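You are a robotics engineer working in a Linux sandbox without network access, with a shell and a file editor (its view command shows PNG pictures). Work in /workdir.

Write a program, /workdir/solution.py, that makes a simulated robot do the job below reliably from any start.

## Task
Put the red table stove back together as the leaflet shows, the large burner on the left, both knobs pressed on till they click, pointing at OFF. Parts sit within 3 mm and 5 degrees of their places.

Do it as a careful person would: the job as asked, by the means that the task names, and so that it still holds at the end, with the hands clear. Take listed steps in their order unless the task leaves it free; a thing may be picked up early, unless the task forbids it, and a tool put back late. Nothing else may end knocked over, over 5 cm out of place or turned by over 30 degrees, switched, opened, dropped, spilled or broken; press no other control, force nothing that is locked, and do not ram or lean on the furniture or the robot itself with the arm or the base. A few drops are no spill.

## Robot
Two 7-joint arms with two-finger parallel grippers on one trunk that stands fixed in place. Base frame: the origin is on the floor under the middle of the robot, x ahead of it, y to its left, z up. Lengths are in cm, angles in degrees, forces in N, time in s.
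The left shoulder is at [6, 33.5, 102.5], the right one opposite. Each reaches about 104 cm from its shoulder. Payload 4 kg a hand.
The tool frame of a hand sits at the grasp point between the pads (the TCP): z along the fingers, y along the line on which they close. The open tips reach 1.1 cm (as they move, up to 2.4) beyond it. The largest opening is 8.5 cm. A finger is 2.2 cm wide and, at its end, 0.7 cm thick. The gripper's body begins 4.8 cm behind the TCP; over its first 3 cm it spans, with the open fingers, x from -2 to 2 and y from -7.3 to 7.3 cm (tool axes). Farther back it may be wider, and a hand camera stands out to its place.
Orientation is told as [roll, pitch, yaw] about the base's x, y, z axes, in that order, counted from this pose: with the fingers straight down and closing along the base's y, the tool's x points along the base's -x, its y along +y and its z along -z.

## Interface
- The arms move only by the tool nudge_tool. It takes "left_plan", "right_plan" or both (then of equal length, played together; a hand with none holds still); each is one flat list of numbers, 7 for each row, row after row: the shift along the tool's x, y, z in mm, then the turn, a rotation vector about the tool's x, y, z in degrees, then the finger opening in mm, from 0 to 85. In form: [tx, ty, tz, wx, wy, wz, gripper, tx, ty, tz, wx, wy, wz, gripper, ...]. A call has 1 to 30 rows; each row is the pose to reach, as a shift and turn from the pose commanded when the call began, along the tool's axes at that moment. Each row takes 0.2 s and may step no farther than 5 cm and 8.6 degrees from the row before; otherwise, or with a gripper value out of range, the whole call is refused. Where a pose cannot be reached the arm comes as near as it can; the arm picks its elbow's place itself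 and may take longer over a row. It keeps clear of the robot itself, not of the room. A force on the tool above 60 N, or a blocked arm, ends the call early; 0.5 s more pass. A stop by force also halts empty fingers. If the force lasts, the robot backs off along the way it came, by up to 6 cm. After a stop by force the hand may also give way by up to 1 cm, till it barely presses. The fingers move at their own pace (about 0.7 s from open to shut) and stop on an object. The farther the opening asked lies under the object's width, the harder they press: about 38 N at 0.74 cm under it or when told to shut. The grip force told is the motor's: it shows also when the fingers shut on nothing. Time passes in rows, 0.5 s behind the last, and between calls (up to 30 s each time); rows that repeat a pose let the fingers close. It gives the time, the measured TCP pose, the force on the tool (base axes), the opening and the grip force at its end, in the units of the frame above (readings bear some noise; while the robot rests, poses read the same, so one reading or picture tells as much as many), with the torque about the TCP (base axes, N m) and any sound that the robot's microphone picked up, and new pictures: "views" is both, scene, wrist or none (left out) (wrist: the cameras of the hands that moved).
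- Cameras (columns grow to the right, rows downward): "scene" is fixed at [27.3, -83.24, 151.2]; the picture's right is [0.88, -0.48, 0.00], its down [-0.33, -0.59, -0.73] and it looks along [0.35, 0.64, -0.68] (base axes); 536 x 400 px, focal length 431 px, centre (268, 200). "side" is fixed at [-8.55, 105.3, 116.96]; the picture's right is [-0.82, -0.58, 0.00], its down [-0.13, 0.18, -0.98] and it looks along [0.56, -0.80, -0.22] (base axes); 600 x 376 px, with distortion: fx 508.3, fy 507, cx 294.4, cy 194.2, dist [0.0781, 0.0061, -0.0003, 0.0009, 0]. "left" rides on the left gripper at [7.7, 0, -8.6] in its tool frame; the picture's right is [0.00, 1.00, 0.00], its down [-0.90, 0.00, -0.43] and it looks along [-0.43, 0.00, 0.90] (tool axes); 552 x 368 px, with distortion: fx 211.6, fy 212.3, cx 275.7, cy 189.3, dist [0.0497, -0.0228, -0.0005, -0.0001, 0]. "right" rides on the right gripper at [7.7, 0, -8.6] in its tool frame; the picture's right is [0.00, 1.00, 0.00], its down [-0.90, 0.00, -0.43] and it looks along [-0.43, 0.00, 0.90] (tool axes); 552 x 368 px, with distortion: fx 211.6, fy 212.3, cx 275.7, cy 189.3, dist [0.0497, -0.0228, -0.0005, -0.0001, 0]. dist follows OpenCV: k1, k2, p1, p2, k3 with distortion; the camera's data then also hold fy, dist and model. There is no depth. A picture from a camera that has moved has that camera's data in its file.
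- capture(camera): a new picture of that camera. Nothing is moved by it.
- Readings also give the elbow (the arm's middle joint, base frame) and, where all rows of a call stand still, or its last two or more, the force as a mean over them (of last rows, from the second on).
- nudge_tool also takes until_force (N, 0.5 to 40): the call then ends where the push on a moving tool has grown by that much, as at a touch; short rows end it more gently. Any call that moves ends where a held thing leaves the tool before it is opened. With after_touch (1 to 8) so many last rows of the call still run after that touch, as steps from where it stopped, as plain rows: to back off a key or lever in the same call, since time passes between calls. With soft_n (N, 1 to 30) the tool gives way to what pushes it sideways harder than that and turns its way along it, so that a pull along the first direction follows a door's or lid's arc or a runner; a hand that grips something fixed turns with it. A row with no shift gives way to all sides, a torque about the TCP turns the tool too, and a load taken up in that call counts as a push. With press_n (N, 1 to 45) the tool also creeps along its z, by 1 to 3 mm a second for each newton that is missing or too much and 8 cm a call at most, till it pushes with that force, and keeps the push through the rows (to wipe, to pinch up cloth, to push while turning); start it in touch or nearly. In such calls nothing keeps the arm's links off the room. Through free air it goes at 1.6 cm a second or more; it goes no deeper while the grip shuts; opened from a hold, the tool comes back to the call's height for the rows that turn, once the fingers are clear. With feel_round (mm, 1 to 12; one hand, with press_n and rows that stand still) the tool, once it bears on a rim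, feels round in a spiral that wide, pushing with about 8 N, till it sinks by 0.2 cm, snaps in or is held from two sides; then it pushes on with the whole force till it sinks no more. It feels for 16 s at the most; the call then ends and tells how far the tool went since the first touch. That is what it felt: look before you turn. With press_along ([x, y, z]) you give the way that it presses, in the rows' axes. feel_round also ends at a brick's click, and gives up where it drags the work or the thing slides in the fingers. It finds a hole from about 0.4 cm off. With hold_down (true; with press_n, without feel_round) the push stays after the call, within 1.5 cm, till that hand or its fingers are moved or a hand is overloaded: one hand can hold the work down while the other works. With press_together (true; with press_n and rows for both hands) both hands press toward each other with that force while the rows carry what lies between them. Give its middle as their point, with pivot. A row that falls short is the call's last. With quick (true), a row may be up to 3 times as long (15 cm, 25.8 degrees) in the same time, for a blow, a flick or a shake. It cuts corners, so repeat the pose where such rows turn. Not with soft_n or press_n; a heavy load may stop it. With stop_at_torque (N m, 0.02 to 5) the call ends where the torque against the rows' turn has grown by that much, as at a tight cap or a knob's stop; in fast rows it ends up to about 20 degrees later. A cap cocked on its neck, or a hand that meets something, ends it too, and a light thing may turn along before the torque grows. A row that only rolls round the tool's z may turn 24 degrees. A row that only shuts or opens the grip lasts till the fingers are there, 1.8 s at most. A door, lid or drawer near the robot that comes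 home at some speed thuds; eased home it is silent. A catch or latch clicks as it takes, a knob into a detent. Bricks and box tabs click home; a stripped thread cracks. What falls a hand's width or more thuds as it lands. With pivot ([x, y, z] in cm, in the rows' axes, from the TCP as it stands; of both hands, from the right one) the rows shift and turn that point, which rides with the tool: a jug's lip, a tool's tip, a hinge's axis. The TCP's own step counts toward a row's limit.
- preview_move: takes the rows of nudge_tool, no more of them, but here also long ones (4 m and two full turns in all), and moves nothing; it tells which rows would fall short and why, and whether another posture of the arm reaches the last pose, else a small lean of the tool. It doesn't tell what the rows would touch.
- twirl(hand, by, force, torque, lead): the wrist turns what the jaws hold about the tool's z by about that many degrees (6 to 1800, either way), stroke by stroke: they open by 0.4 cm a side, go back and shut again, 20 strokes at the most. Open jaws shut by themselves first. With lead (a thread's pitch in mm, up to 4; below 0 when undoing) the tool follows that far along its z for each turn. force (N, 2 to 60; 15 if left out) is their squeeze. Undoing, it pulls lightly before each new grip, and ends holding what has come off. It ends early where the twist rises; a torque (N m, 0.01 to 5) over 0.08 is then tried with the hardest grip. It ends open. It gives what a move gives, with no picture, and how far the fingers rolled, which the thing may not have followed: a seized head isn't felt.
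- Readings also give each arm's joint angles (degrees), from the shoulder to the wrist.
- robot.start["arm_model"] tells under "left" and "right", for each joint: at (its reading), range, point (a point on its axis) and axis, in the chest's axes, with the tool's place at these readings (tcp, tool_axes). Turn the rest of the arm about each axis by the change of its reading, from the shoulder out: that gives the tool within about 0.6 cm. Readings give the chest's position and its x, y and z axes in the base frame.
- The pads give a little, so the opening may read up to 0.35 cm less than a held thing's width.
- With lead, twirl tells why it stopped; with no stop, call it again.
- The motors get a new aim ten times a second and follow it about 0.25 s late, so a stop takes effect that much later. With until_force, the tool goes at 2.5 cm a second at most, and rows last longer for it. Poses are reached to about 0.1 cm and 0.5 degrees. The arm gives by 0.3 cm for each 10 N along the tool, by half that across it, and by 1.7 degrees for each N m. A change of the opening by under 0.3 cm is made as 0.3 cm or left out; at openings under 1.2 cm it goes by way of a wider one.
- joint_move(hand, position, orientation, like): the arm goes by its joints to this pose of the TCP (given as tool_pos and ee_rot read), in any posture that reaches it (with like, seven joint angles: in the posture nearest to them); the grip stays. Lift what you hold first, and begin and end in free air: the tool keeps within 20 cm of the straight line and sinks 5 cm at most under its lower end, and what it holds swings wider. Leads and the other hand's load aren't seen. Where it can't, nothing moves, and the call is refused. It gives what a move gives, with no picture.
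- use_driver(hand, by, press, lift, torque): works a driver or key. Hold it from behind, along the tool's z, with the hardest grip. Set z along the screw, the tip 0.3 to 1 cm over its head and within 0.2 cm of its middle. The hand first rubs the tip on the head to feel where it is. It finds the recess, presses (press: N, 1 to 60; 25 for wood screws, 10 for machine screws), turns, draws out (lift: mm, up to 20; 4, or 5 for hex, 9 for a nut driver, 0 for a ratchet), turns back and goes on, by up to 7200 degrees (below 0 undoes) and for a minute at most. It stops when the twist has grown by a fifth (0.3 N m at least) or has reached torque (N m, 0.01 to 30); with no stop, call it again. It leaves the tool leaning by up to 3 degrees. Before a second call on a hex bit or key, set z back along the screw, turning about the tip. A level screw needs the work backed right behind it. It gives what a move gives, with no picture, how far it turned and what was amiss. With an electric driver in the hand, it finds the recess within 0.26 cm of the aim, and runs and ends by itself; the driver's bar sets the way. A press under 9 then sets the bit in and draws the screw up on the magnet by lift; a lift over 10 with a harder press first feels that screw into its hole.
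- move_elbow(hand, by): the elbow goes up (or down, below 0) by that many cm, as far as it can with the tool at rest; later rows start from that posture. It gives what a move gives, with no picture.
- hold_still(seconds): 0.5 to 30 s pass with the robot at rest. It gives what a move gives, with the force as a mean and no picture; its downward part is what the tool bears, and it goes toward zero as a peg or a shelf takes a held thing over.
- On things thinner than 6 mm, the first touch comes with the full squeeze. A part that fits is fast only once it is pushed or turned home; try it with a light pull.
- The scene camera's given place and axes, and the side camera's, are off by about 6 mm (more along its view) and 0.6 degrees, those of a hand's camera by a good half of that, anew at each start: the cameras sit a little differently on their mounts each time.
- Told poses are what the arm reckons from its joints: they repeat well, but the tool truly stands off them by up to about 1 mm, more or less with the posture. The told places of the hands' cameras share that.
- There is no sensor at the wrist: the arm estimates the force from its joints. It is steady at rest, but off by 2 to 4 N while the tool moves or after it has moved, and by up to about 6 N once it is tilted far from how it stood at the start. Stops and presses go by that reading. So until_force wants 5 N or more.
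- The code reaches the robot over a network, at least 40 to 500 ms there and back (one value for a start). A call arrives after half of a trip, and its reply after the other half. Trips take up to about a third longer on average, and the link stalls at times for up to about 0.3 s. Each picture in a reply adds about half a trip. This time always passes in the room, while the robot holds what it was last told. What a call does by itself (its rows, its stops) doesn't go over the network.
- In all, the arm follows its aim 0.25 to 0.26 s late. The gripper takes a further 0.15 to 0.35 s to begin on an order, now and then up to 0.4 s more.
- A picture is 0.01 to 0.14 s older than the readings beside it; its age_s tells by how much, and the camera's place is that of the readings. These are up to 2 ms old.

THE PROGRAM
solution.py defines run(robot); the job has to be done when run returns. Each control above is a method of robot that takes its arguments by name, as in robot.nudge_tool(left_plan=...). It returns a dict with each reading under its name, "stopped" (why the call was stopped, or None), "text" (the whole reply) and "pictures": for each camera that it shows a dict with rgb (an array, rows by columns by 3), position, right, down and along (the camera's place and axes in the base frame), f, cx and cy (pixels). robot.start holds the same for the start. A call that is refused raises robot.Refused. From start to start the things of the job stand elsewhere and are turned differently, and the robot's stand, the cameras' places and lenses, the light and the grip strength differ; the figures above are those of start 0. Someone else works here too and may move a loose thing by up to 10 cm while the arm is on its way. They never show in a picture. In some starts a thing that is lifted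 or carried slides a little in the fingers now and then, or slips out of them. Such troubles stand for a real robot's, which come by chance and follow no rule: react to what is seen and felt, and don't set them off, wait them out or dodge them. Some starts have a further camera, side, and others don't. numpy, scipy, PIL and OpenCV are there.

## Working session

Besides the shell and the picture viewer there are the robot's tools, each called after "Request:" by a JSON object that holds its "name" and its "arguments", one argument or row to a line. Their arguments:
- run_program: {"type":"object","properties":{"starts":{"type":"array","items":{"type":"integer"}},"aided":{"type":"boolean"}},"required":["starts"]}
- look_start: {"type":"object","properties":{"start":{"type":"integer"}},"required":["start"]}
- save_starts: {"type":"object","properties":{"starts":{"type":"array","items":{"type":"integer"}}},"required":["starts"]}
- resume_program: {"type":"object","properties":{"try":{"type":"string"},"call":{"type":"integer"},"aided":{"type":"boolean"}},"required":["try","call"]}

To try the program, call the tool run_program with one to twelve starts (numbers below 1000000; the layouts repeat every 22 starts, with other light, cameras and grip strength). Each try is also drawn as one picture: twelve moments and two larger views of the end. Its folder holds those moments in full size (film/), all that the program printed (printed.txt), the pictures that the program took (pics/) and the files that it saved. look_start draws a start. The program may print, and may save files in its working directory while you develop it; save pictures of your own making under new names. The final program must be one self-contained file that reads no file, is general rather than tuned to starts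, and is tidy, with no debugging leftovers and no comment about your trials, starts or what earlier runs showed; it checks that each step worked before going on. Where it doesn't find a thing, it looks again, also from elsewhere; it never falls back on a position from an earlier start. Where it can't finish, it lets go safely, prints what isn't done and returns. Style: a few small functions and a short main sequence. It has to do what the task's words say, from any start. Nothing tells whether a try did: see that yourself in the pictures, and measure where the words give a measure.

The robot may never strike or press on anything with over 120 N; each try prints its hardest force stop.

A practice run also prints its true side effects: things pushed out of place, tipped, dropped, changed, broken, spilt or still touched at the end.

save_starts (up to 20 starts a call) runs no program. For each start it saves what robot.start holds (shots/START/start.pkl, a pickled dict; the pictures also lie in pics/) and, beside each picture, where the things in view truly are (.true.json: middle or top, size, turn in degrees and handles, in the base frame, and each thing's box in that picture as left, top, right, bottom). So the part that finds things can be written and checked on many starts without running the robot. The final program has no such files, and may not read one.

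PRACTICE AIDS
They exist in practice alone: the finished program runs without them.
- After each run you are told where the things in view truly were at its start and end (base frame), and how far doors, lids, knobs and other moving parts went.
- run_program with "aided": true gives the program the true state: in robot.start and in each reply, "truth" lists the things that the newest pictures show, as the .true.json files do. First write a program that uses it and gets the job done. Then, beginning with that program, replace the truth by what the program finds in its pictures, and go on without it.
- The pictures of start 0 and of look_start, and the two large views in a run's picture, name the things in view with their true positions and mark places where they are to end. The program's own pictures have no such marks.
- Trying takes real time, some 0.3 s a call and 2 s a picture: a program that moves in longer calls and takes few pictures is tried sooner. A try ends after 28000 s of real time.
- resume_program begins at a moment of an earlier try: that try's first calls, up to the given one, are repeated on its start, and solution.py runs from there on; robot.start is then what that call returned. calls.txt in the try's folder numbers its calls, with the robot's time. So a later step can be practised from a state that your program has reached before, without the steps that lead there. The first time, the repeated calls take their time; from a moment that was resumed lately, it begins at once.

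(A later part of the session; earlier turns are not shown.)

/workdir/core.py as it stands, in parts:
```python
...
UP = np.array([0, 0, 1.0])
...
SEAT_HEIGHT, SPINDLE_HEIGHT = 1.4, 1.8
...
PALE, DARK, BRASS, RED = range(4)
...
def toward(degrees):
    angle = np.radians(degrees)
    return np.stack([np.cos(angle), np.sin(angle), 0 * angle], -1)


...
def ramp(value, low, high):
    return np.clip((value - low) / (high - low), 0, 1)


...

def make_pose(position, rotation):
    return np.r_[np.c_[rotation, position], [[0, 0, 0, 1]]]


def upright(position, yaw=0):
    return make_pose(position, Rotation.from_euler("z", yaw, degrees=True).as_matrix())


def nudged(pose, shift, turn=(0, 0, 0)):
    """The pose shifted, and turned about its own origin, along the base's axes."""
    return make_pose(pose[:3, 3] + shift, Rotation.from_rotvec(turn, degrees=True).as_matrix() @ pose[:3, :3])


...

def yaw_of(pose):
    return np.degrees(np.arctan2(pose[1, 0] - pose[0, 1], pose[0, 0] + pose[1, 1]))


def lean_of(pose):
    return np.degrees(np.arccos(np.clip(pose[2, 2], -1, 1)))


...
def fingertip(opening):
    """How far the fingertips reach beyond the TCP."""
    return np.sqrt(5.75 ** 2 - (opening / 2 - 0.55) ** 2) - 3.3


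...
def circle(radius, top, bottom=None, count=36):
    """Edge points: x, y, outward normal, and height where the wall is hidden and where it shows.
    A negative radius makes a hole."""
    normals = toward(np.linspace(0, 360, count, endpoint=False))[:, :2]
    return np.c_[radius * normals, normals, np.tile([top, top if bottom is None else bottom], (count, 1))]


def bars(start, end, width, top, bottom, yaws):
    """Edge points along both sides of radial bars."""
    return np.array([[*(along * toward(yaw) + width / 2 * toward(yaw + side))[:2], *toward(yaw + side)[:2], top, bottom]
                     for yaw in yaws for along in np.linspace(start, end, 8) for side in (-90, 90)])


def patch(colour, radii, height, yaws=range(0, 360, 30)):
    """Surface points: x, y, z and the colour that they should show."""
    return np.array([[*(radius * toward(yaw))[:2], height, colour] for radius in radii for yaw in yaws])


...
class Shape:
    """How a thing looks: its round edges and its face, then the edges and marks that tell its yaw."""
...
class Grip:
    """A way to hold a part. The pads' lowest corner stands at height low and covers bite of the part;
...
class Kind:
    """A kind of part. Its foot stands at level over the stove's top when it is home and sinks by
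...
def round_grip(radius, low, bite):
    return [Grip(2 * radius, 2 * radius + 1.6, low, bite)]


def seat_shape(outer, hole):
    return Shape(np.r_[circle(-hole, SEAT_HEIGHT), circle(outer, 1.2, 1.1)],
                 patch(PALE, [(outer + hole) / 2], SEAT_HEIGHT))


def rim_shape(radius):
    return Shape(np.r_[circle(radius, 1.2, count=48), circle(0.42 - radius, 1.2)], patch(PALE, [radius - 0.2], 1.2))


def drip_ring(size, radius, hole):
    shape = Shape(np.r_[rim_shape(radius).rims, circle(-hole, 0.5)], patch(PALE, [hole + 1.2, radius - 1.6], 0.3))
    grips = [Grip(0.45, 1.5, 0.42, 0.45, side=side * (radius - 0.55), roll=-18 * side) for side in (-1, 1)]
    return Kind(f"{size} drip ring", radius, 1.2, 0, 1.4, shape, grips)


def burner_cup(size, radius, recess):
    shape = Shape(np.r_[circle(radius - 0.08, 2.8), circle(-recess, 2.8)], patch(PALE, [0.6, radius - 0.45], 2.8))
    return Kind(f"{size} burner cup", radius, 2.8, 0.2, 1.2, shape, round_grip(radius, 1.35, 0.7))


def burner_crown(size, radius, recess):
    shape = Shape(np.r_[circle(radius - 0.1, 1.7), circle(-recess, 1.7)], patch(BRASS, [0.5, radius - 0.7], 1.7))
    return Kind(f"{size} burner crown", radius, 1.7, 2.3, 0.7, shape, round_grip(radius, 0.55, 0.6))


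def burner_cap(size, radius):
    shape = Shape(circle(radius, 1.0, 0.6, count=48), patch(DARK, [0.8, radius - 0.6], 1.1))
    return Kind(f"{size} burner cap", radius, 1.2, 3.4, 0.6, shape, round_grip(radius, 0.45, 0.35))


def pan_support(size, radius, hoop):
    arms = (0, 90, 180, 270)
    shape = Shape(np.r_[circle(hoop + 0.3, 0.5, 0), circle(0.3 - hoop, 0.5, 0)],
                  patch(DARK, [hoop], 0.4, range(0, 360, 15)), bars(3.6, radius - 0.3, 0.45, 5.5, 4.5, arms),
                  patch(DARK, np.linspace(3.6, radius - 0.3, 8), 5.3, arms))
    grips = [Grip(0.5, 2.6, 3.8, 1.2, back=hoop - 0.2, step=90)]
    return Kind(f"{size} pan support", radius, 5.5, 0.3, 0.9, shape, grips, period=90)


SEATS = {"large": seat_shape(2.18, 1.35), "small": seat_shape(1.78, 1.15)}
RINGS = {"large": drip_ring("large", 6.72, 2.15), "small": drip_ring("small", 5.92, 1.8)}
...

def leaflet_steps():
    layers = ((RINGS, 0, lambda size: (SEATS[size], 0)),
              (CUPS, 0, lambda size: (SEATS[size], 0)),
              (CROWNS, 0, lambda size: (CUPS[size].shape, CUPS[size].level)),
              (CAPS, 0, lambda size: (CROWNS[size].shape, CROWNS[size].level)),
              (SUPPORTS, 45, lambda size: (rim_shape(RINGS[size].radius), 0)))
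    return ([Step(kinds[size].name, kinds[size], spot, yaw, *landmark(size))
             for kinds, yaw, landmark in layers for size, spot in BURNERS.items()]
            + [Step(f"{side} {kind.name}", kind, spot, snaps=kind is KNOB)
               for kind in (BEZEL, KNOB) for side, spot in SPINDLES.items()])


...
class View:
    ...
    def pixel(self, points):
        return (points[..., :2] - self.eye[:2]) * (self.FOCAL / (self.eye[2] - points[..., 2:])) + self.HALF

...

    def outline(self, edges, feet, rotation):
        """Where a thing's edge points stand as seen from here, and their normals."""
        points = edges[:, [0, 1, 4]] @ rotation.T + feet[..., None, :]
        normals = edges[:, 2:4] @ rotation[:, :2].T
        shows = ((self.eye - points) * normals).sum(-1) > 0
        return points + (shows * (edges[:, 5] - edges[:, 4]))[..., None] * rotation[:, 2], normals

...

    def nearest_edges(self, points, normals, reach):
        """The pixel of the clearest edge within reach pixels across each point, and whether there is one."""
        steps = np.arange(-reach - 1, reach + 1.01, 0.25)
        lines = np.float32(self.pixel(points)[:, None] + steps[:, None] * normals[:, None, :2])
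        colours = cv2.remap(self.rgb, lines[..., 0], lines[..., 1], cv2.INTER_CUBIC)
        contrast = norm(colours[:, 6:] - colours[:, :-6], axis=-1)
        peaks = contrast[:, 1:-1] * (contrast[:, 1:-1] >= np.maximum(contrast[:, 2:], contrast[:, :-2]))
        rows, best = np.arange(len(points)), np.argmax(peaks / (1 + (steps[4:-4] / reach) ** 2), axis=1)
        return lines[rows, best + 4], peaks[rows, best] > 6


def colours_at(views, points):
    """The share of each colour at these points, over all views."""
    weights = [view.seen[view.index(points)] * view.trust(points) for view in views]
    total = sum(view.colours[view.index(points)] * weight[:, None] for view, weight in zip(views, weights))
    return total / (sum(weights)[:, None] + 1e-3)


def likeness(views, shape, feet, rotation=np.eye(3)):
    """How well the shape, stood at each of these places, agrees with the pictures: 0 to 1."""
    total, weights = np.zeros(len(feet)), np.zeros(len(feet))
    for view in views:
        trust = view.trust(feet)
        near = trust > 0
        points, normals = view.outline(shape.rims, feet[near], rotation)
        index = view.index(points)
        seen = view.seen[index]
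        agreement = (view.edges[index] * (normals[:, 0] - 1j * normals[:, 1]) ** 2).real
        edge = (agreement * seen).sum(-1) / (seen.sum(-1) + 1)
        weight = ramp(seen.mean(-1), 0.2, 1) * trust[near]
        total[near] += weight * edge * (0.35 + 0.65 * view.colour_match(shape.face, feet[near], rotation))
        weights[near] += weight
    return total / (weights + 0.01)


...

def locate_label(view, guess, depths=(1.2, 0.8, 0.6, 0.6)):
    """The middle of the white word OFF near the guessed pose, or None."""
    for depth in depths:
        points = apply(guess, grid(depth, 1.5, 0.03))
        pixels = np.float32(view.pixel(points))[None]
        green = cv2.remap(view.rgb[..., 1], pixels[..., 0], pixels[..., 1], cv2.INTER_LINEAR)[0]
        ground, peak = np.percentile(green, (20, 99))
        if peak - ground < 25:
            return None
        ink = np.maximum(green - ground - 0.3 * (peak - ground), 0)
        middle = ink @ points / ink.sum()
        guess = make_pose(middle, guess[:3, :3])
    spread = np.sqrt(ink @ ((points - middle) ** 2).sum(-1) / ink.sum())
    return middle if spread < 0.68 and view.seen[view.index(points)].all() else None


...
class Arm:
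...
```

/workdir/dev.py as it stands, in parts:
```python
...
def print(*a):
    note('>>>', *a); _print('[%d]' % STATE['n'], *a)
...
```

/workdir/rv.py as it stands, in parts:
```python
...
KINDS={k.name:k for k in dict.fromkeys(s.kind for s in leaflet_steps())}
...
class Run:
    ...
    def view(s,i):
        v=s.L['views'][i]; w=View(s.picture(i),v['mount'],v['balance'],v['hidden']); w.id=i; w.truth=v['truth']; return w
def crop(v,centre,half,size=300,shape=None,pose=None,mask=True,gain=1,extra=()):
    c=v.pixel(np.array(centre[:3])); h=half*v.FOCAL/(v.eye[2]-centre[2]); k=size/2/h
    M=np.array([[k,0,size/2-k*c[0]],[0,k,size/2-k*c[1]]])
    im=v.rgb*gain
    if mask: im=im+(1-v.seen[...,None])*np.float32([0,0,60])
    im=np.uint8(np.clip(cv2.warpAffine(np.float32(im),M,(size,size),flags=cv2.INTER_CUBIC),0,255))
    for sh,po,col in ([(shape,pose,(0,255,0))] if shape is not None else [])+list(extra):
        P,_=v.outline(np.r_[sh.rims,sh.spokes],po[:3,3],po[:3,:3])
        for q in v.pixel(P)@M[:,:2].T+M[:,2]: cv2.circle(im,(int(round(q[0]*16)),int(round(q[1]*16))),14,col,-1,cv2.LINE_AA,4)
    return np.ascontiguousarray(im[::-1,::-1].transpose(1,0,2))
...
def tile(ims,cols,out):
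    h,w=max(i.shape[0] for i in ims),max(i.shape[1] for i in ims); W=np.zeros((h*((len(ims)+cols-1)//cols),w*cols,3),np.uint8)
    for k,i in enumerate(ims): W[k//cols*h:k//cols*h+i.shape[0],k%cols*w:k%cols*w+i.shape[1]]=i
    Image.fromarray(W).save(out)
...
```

View /workdir/tmp/a.png

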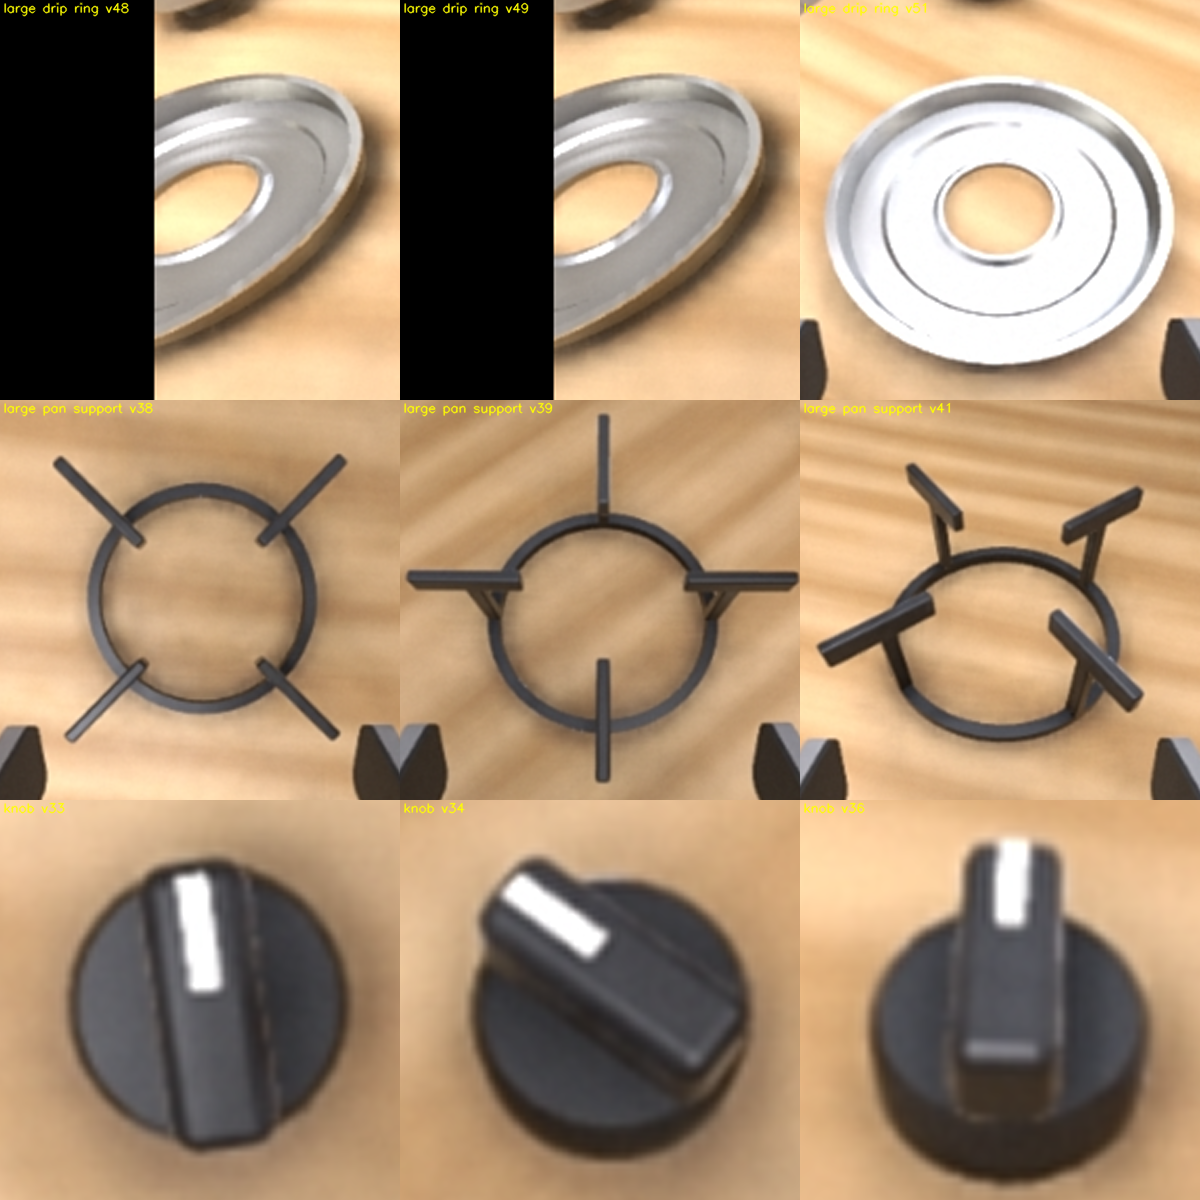

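```bash
cd /workdir && grep -v "fit find" runs/014_start11/log.txt | cut -c1-260 | head -24; cat > g3.py <<'E'
from rv import *
R=Run('014_start11'); T=R.L['targets']
def truth_of(name,p,ids):
    c=[t for i in ids for t in R.L['views'][i]['truth'] if name in t['name'] and not(name=='knob' and 'bezel' in t['name'])]
    return min(c,key=lambda t:norm(np.array(t['centre'])-p)) if c else None
ims=[]
for name,p,ids in T:
    t=truth_of(name,p,ids); views=[R.view(i) for i in ids]
    if t: foot=np.r_[t['centre'][:2],74.]; rad=KINDS[name].radius+.3; H=KINDS[name].height+.5
    elif 'seat' in name: foot=np.array([76.8,10.5,80.]); rad=2.6;H=2
    else: foot=np.array([65.7,4,80.]); rad=1;H=2.2
    if 'support' in name: H=1.2
    rs=np.arange(0.1,rad,0.02); hs=np.arange(-.2,H,0.02); N=toward(np.arange(0,360,3.))
    maps=[]
    for half in (1,-1):   # near side, far side
        acc=np.zeros((len(hs),len(rs))); W=acc*0+1e-6
        for v in views:
            gx,gy=cv2.Sobel(v.rgb,-1,1,0)/8,cv2.Sobel(v.rgb,-1,0,1)/8
            d=(v.eye-foot)[:2]; sel=N[(N[:,:2]@d)*half>0.3*norm(d)] if norm(d)>3 else N
            for a,h in enumerate(hs):
                P=np.float32(v.pixel(foot+rs[:,None,None]*sel+h*UP))
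                g=cv2.remap(gx,P[...,0],P[...,1],cv2.INTER_CUBIC)*sel[:,0,None]+cv2.remap(gy,P[...,0],P[...,1],cv2.INTER_CUBIC)*sel[:,1,None]
                s=cv2.remap(v.seen,P[...,0],P[...,1],cv2.INTER_NEAREST)
                m=np.sqrt(norm(g,axis=-1)); acc[a]+=(m*s).sum(1); W[a]+=s.sum(1)
        maps.append(acc/W)
    out=name+' '
    for nm,m in zip(('near','far','both'),(maps[0],maps[1],maps[0]+maps[1])):
        m32=np.float32(m); pk=np.argwhere((m32==cv2.dilate(m32,np.ones((21,9))))&(m32>0.55*m32.max()))
        out+=f'\n   {nm}: '+' '.join('(r%.2f h%.2f %.1f)'%(rs[b],hs[a],m[a,b]) for a,b in sorted(pk.tolist(),key=lambda q:-m[q[0],q[1]])[:5])
    print(out,flush=True)
E
python3 g3.py
```

```text
[17 39s] calib left [ 0.08 -0.26 -0.04  0.08 -0.43 -0.19] [73.98 -0.05 80.06] -0.17 [0.77 0.74 0.7 ]
[28 61s] calib right [ 0.07 -0.1   0.31  0.28  0.09  0.1 ] [73.99  0.03 80.01] -0.03 [1.01 0.93 0.86]
[29 65s]   follow travel {} off [ 0.17 -0.15 -0.15  0.4  -0.1   0.28] F [1.6, -0.1, 0.3] w 8.52
[46 93s] survey 4.8s (np.float64(19.5), np.float64(-14.5), np.float64(26.5)) [('bezel', [61.1, 34.0, 74.0], 0), ('small burner cap', [56.5, -2.3, 74.0], 0), ('large burner cup', [71.1, 55.4, 74.0], 0), ('knob', [68.6, 33.2, 74.0], 2), ('large pan support', [81
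[94 195s]   text {} ['left hand out of reach, approached as far as the arm can: row 7 (row 7: joint 4, 7 at its end (1 is at the shoulder); short by 0.4 cm and 3.0 degrees)']
[94 195s]   follow travel {} off [ 0.35 -0.67  1.03  6.61 -4.    0.26] F [0.6, 0.0, 0.8] w 8.52
[96 197s]   text {} ['left hand out of reach, approached as far as the arm can: row 2 (row 2: joint 4, 6 at its end (1 is at the shoulder); short by 0.5 cm and 5.0 degrees)']
[96 197s]   follow travel {} off [-3.49 -6.58  0.68 74.56  1.1   0.46] F [-0.8, -1.3, -0.2] w 8.52
[98 198s]   text {} ['left hand out of reach, approached as far as the arm can: row 1 (row 1: joint 4, 6 at its end (1 is at the shoulder); short by 0.8 cm and 1.0 degrees)']
[98 198s]   follow travel {} off [ -2.25 -21.74  -5.35  -9.9   38.6    0.57] F [-1.1, -1.6, 0.2] w 8.52
[100 200s]   text {} ['left hand out of reach, approached as far as the arm can: row 1 (row 1: joint 4, 6 at its end (1 is at the shoulder); short by 1.1 cm and 1.0 degrees)']
[100 200s]   follow travel {} off [  0.02 -26.51  -3.07  35.2   16.7    0.57] F [-0.5, -0.6, -0.4] w 8.52
[104 205s]   text {} ['left hand out of reach, approached as far as the arm can: row 6 (row 6: joint 4, 6 at its end (1 is at the shoulder); short by 0.4 cm and 3.0 degrees)']
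[104 205s]   follow travel {} off [ 1.01 -0.61  0.79  7.39 -4.7   0.26] F [-1.2, -1.0, -0.1] w 8.52
[106 207s]   text {} ['left hand out of reach, approached as far as the arm can: row 2 (row 2: joint 4, 6 at its end (1 is at the shoulder); short by 0.8 cm and 6.0 degrees)']
[106 207s]   follow travel {} off [ -0.85 -10.62   0.11  77.07   0.4    0.31] F [-0.3, -0.7, -0.8] w 8.52
[108 208s]   text {} ['left hand out of reach, approached as far as the arm can: row 2 (row 2: joint 4, 6 at its end (1 is at the shoulder); short by 2.0 cm and 4.0 degrees)']
[108 208s]   follow travel {} off [-0.02 33.31 -0.31 59.33 37.2   0.33] F [-0.4, -0.6, 0.4] w 8.52
[110 209s]   text {} ['left hand out of reach, approached as far as the arm can: row 1 (row 1: joint 4, 6 at its end (1 is at the shoulder); short by 0.3 cm and 1.0 degrees)']
[110 209s]   follow travel {} off [ -2.1   29.57   1.58 103.07  14.9    0.55] F [-0.1, -0.2, -0.8] w 8.52
[116 218s]   text {} ['left hand out of reach, approached as far as the arm can: row 3 (row 3: joint 4, 5 at its end (1 is at the shoulder); short by 0.4 cm and 3.0 degrees)']
[116 218s]   follow travel {} off [-5.02 -3.74 -3.   61.79  4.2   0.14] F [0.3, -0.7, -0.3] w 8.52
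[155 297s]   text {} ['right hand out of reach, approached as far as the arm can: row 7 (row 7: joint 4 at its end (1 is at the shoulder); short by 0.4 cm and 5.0 degrees)']
[155 297s]   follow travel {} off [ 0.4   0.73  1.05 -8.2  -4.7   0.05] F [3.6, -0.3, 1.6] w 8.52
bezel 
   near: (r0.64 h0.88 6.6) (r2.06 h0.92 5.9)
   far: (r0.64 h0.92 6.6) (r2.08 h0.86 4.5)
   both: (r0.64 h0.90 13.2) (r2.06 h0.92 10.4)
large burner cup 
   near: (r2.60 h2.78 5.9) (r1.80 h2.80 5.8) (r2.10 h0.30 4.7) (r1.60 h2.52 4.4) (r1.92 h-0.20 4.0)
   far: (r1.80 h2.64 6.1) (r1.92 h1.64 5.2) (r1.68 h2.04 5.1) (r1.60 h2.88 5.0) (r2.58 h2.84 4.7)
   both: (r1.78 h2.72 11.6) (r2.60 h2.78 10.5) (r1.66 h2.10 9.2) (r1.94 h1.56 9.0) (r1.60 h2.84 8.7)
knob 
   near: (r1.74 h0.34 5.3) (r0.18 h2.98 3.1)
   far: (r1.72 h0.96 5.0) (r0.20 h2.98 3.5) (r0.20 h2.56 3.5) (r0.40 h2.78 3.0) (r0.24 h-0.10 2.9)
   both: (r1.74 h0.84 9.6) (r0.20 h2.98 6.6) (r0.26 h2.40 5.4)
large pan support 
   near: (r5.92 h0.44 4.9) (r5.18 h0.50 4.2)
   far: (r5.86 h0.82 5.1) (r5.24 h0.22 4.7)
   both: (r5.88 h0.78 9.8) (r5.18 h0.34 8.8) (r4.88 h-0.20 5.6)
large burner cap 
   near: (r2.70 h0.90 5.2) (r2.86 h-0.00 3.8)
   far: (r2.66 h1.14 6.1)
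   both: (r2.68 h1.10 11.2)
large drip ring 
   near: (r6.66 h1.14 6.4) (r4.76 h0.40 4.9) (r2.24 h0.46 4.9) (r2.48 h0.44 4.9) (r2.12 h-0.20 4.8)
   far: (r2.28 h0.46 6.2) (r5.98 h0.44 4.7) (r1.82 h1.08 4.7) (r6.24 h1.36 4.6) (r6.66 h1.40 3.6)
   both: (r2.26 h0.50 11.1) (r2.42 h0.24 10.4) (r6.62 h1.02 9.8) (r2.58 h0.02 9.4) (r5.94 h0.50 9.0)
small burner crown 
   near: (r2.30 h1.70 6.3) (r1.00 h1.76 5.9)
   far: (r1.08 h1.38 5.4) (r0.42 h2.20 4.2) (r2.28 h1.80 3.8)
   both: (r0.94 h1.62 10.7) (r2.30 h1.74 10.1) (r0.74 h1.30 7.0)
large seat 
   near: (r1.36 h1.54 7.2) (r0.28 h0.28 6.1) (r2.00 h1.54 5.8) (r2.06 h1.02 5.1) (r1.54 h-0.20 4.8)
   far: (r1.36 h1.50 6.6) (r0.26 h0.32 6.1) (r1.98 h1.56 6.0) (r1.54 h-0.20 4.1) (r2.22 h-0.20 4.0)
   both: (r1.36 h1.52 13.8) (r0.28 h0.28 12.2) (r2.00 h1.52 11.8) (r1.54 h-0.20 8.9) (r1.48 h0.46 8.2)
spindle 
   near: (r0.18 h1.86 4.9) (r0.50 h0.84 4.4) (r0.30 h0.98 4.1) (r0.32 h0.34 3.7) (r0.10 h0.20 3.6)
   far: (r0.18 h1.96 4.6) (r0.50 h0.88 4.0) (r0.32 h1.26 3.7) (r0.30 h0.58 3.5) (r0.48 h-0.14 3.2)
   both: (r0.18 h1.90 9.4) (r0.50 h0.86 8.4) (r0.32 h1.18 7.5) (r0.32 h0.42 7.0) (r0.48 h-0.14 6.6)
small burner cap 
   near: (r2.22 h0.74 5.0) (r2.38 h-0.20 4.3)
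   far: (r2.18 h1.04 6.3)
   both: (r2.20 h0.98 11.3)
small burner cup 
   near: (r1.38 h2.90 5.5) (r2.08 h2.88 5.5) (r1.58 h0.98 4.5) (r1.66 h0.16 4.3) (r2.24 h1.82 3.6)
   far: (r1.40 h2.74 5.6) (r2.10 h2.88 4.7) (r1.52 h1.58 4.5) (r1.62 h0.60 4.4) (r2.40 h0.88 4.0)
   both: (r1.38 h2.86 11.0) (r2.08 h2.92 10.2) (r1.58 h0.90 8.9) (r2.42 h0.80 7.3) (r2.48 h0.32 7.3)
knob 
   near: (r1.74 h0.30 5.6) (r1.62 h1.54 4.1) (r1.46 h2.98 3.8)
   far: (r1.68 h0.96 5.4) (r1.82 h-0.18 4.1) (r0.46 h2.98 3.1) (r0.24 h0.96 3.1)
   both: (r1.74 h0.72 10.1) (r0.40 h2.98 5.7) (r0.26 h1.70 5.6)
large burner crown 
   near: (r2.78 h1.76 5.9) (r1.30 h1.80 5.4) (r3.12 h0.06 3.6) (r0.86 h0.88 3.5)
   far: (r1.32 h1.48 5.8) (r2.78 h1.82 4.9) (r1.40 h0.56 4.6) (r1.46 h-0.20 4.4) (r1.08 h1.16 3.7)
   both: (r1.28 h1.68 10.9) (r2.80 h1.78 10.8) (r1.08 h1.18 7.9) (r1.40 h0.50 7.4) (r0.84 h0.82 6.9)
```

```bash
cd /workdir && python3 - <<'E'
import re
s=open('core.py').read()
def sub(a,b,new):
    global s
    i=s.index(a); j=s.index(b,i); s=s[:i]+new+s[j:]

# geometry: batch poses
sub('def make_pose','def upright','''def make_pose(position, rotation):
    pose = np.zeros((*np.shape(position)[:-1], 4, 4))
    pose[..., :3, :3], pose[..., :3, 3], pose[..., 3, 3] = rotation, position, 1
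    return pose


''')
sub('def nudged','def yaw_of','''def motion(change):
    """The pose made of a shift and a rotation vector."""
    return make_pose(change[..., :3], Rotation.from_rotvec(change[..., 3:], degrees=True).as_matrix())


def apply(pose, points):
    return points @ np.swapaxes(pose[..., :3, :3], -1, -2) + (pose[:, None, :3, 3] if pose.ndim > 2 else pose[:3, 3])


''')
sub('def seat_shape','SEATS =','''def seat_shape(outer, hole):
    return Shape(np.r_[circle(-hole, SEAT_HEIGHT), circle(outer, SEAT_HEIGHT)],
                 patch(PALE, [(outer + hole) / 2], SEAT_HEIGHT))


def rim_shape(radius):
    return Shape(circle(radius, 1.15, count=48), patch(PALE, [radius - 0.2], 1.2))


def drip_ring(size, radius, hole):
    shape = Shape(np.r_[rim_shape(radius).rims, circle(-hole, 0.45)], patch(PALE, [hole + 1.2, radius - 1.6], 0.3))
    grips = [Grip(0.45, 1.5, 0.42, 0.45, side=side * (radius - 0.52), roll=-18 * side) for side in (-1, 1)]
    return Kind(f"{size} drip ring", radius, 1.2, 0, 1.4, shape, grips)


def burner_cup(size, radius, recess):
    shape = Shape(np.r_[circle(radius - 0.1, 2.8), circle(-recess, 2.75)], patch(PALE, [0.6, radius - 0.45], 2.8))
    return Kind(f"{size} burner cup", radius, 2.8, 0.2, 1.2, shape, round_grip(radius, 1.35, 0.7))


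def burner_crown(size, radius, recess):
    shape = Shape(np.r_[circle(radius - 0.1, 1.7), circle(-recess, 1.65)], patch(BRASS, [0.5, radius - 0.7], 1.7))
    return Kind(f"{size} burner crown", radius, 1.7, 2.3, 0.7, shape, round_grip(radius, 0.55, 0.6))


def burner_cap(size, radius):
    shape = Shape(circle(radius, 1.0, 0.7, count=48), patch(DARK, [0.8, radius - 0.6], 1.1))
    return Kind(f"{size} burner cap", radius, 1.2, 3.4, 0.6, shape, round_grip(radius, 0.45, 0.35))


def pan_support(size, radius, hoop):
    arms = (0, 90, 180, 270)
    shape = Shape(np.r_[circle(hoop + 0.3, 0.55, 0.1), circle(0.3 - hoop, 0.55, 0.1)],
                  patch(DARK, [hoop], 0.4, range(0, 360, 15)), bars(3.6, radius - 0.3, 0.5, 5.45, 4.6, arms),
                  patch(DARK, np.linspace(3.6, radius - 0.3, 8), 5.3, arms))
    grips = [Grip(0.5, 2.6, 3.8, 1.2, back=hoop - 0.2, step=90)]
    return Kind(f"{size} pan support", radius, 5.5, 0.3, 0.9, shape, grips, period=90)


''')
sub('SEATS =','def leaflet_steps','''SEATS = {"large": seat_shape(2.0, 1.36), "small": seat_shape(1.6, 1.15)}
RINGS = {"large": drip_ring("large", 6.68, 2.27), "small": drip_ring("small", 5.88, 1.87)}
CUPS = {"large": burner_cup("large", 2.7, 1.8), "small": burner_cup("small", 2.2, 1.39)}
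CROWNS = {"large": burner_crown("large", 2.9, 1.3), "small": burner_crown("small", 2.4, 1.0)}
CAPS = {"large": burner_cap("large", 2.7), "small": burner_cap("small", 2.2)}
SUPPORTS = {"large": pan_support("large", 7.8, 5.58), "small": pan_support("small", 7.0, 4.78)}
BEZEL = Kind("bezel", 2.2, 0.8, 0, 0.8,
             Shape(np.r_[circle(2.08, 0.8), circle(-0.64, 0.8, count=24)], patch(PALE, [1.1, 1.6], 0.8)),
             round_grip(2.2, 0.15, 0.4))
KNOB = Kind("knob", 1.7, 2.5, 0.8, 1.0,
            Shape(circle(1.71, 0.95, 0.1), patch(DARK, [0.8, 1.3], 1.2), bars(0.35, 1.35, 0.36, 2.5, 2.5, [0]),
                  patch(PALE, np.linspace(0.35, 1.35, 8), 2.5, [0])),
            [Grip(1.2, 2.8, 1.35, 0.6, step=360)], period=360, turning_grips=round_grip(1.7, 0.2, 0.6))


''')
sub('    def outline(self','    def nearest_edges','''    def outline(self, edges, poses):
        """Where a thing's edge points stand as seen from here, and their normals."""
        points = apply(poses, edges[:, [0, 1, 4]])
        normals = edges[:, 2:4] @ np.swapaxes(poses[..., :3, :2], -1, -2)
        shows = ((self.eye - points) * normals).sum(-1) > 0
        return points + (shows * (edges[:, 5] - edges[:, 4]))[..., None] * poses[..., None, :3, 2], normals

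    def colour_match(self, face, poses):
        index = self.index(apply(poses, face[:, :3]))
        seen = self.seen[index]
        return (self.colours[(*index, face[:, 3].astype(int))] * seen).sum(-1) / (seen.sum(-1) + 1)

''')
sub('    def nearest_edges','def colours_at','''    def edge_offsets(self, points, normals, reach):
        """How many pixels across each point the clearest edge within reach lies, and whether there is one."""
        steps = np.arange(-reach - 1, reach + 1.01, 0.25)
        lines = np.float32(self.pixel(points)[:, None] + steps[:, None] * normals[:, None, :2])
        colours = cv2.remap(self.rgb, lines[..., 0], lines[..., 1], cv2.INTER_CUBIC)
        contrast = norm(colours[:, 6:] - colours[:, :-6], axis=-1)
        peaks = contrast[:, 1:-1] * (contrast[:, 1:-1] >= np.maximum(contrast[:, 2:], contrast[:, :-2]))
        best = np.argmax(peaks / (1 + (steps[4:-4] / reach) ** 2), axis=1)
        return steps[best + 4], peaks[np.arange(len(points)), best] > 6


''')
sub('def likeness','def locate_label','''def likeness(views, shape, poses):
    """How well the shape, in each of these poses, agrees with the pictures: 0 to 1."""
    total, weights = np.zeros(len(poses)), np.zeros(len(poses))
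    for view in views:
        trust = view.trust(poses[:, :3, 3])
        near = trust > 0
        points, normals = view.outline(shape.rims, poses[near])
        index = view.index(points)
        seen = view.seen[index]
        agreement = (view.edges[index] * (normals[..., 0] - 1j * normals[..., 1]) ** 2).real
        edge = (agreement * seen).sum(-1) / (seen.sum(-1) + 1)
        weight = ramp(seen.mean(-1), 0.2, 1) * trust[near]
        total[near] += weight * edge * (0.35 + 0.65 * view.colour_match(shape.face, poses[near]))
        weights[near] += weight
    return total / (weights + 0.01)


def best_yaw(views, shape, pose, span=180):
    """The pose turned about its axis, by span at most, till the shape's marks agree with the pictures."""
    if shape.marks is None:
        return pose
    turns = np.array(sorted(np.arange(-span, span + 1), key=abs))
    trials = pose @ motion(turns[:, None] * np.r_[0, 0, 0, UP])
    return trials[np.argmax(sum(view.colour_match(shape.marks, trials) for view in views))]


def fit(views, shape, pose, change, spread, pivot):
    """Pulls a pose onto the pictures' edges by a change in the pivot's frame, starting from the given change.
    Gives the pose and the share of its outline that agrees with the pictures."""
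    edges = np.r_[shape.rims, shape.spokes]
    for reach in (5, 4, 3, 3, 2, 2, 2, 2):
        trial, slopes, offsets, visible = pivot @ motion(change) @ inv(pivot) @ pose, [], [], 0
        for view in views:
            points, normals = view.outline(edges, trial)
            offset, clear = view.edge_offsets(points, normals, reach)
            seen = view.seen[view.index(points)] > 0
            depth = view.eye[2] - points[:, 2:]
            outward = (normals * (points - view.eye))[:, :2].sum(-1, keepdims=True) / depth
            by_shift = np.c_[normals[:, :2], outward] * view.FOCAL / depth @ pivot[:3, :3]
            by_turn = np.radians(np.cross(apply(inv(pivot), points) - change[:3], by_shift))
            slopes.append(np.c_[by_shift, by_turn][seen & clear] * spread)
            offsets.append(offset[seen & clear])
            visible += seen.sum()
        slopes, offsets = np.concatenate(slopes), np.concatenate(offsets)
        weighted = slopes.T * 0.3 / (1 + (2.5 * offsets / reach) ** 2)
        change = change + spread * np.linalg.solve(weighted @ slopes + np.eye(6),
                                                   weighted @ offsets - change / (spread + 1e-9))
    return trial, np.sum(np.abs(offsets) < 1) / max(visible, 0.3 * len(edges))


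def locate(views, shape, guess, spread, pivot=None, span=20):
    """The pose of the shape near the guess, or None where it is not to be seen. Spread tells how far it is
    expected to stray along and about the axes of the pivot, which is the guess itself unless given."""
    pivot, spread = guess if pivot is None else pivot, np.array(spread, float)
    draws = np.random.default_rng(0).normal(size=(4000, 6)) * (spread > 0)
    poses = pivot @ motion(draws * spread) @ inv(pivot) @ guess
    scores = likeness(views, shape, poses) - 0.004 * (draws ** 2).sum(-1)
    results = []
    for best in np.argsort(-scores)[:6]:
        turned = inv(poses[best]) @ best_yaw(views, shape, poses[best], span)
        results.append(fit(views, shape, guess @ turned, draws[best] * spread, spread, pivot))
    pose, share = max(results, key=lambda result: result[1])
    return pose if share > 0.6 else None


''')
open('core.py','w').write(s)
E
cat > t1.py <<'E'
from rv import *
import time
R=Run('013_start5'); ims=[]
for i in (25,26,31,32,37,38):
    v=R.view(i); f=[f for f in R.L['fits'] if i in f['views']][0]; k=KINDS[f['name']]
    n=R.L['views'][i]['call']; r=[c[2] for c in R.L['calls'][:n] if c[0]=='nudge_tool'][-1]; side='left' if 'left' in R.files[i][0] else 'right'
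    arm=Arm(type('R',(),{'start':r}),side); st=arm.stance
    if i in (25,31,37): guess=f['guess']; heldp=inv(arm.pose)@guess
    guess=arm.pose@heldp
    pivot=upright(apply(arm.pose,np.array([0.4,0,fingertip(arm.width)-0.4])),st[3])
    spread=(0.1,0.05,0.15,7,3,5) if k.radius>4 else (0.15,0.2,0.15,1,3,0)
    t0=time.time(); p=locate([v],k.shape,guess,spread,pivot); t=[t for t in v.truth if k.name in t['name']][0]
    print(i,'%.2fs'%(time.time()-t0),p is not None and (apply(p,UP*k.height/2)-t['centre'],round(lean_of(p),1),t['tilt'],likeness([v],k.shape,p[None])))
    ims.append(crop(v,guess[:3,3]+UP,k.radius*1.25+1.2,320,k.shape,p if p is not None else guess))
tile(ims,3,'tmp/a.png')
E
sed -i 's/P,_=v.outline(np.r_\[sh.rims,sh.spokes\],po\[:3,3\],po\[:3,:3\])/P,_=v.outline(np.r_[sh.rims,sh.spokes],po)/' rv.py; python3 t1.py
```

```text
25 0.11s (array([ 0.01, -0.08, -0.05]), np.float64(5.7), 6, array([0.35]))
26 0.09s (array([-0.06, -0.08, -0.09]), np.float64(7.6), 8, array([0.38]))
31 0.09s (array([ 0.01, -0.01, -0.12]), np.float64(2.3), 1, array([0.47]))
32 0.09s (array([-0.1 ,  0.07, -0.09]), np.float64(3.7), 3, array([0.59]))
37 0.07s (array([-0.11, -0.01, -0.06]), np.float64(0.1), 0, array([0.66]))
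38 0.08s (array([-0.06, -0.01,  0.03]), np.float64(0.3), 0, array([0.51]))
```

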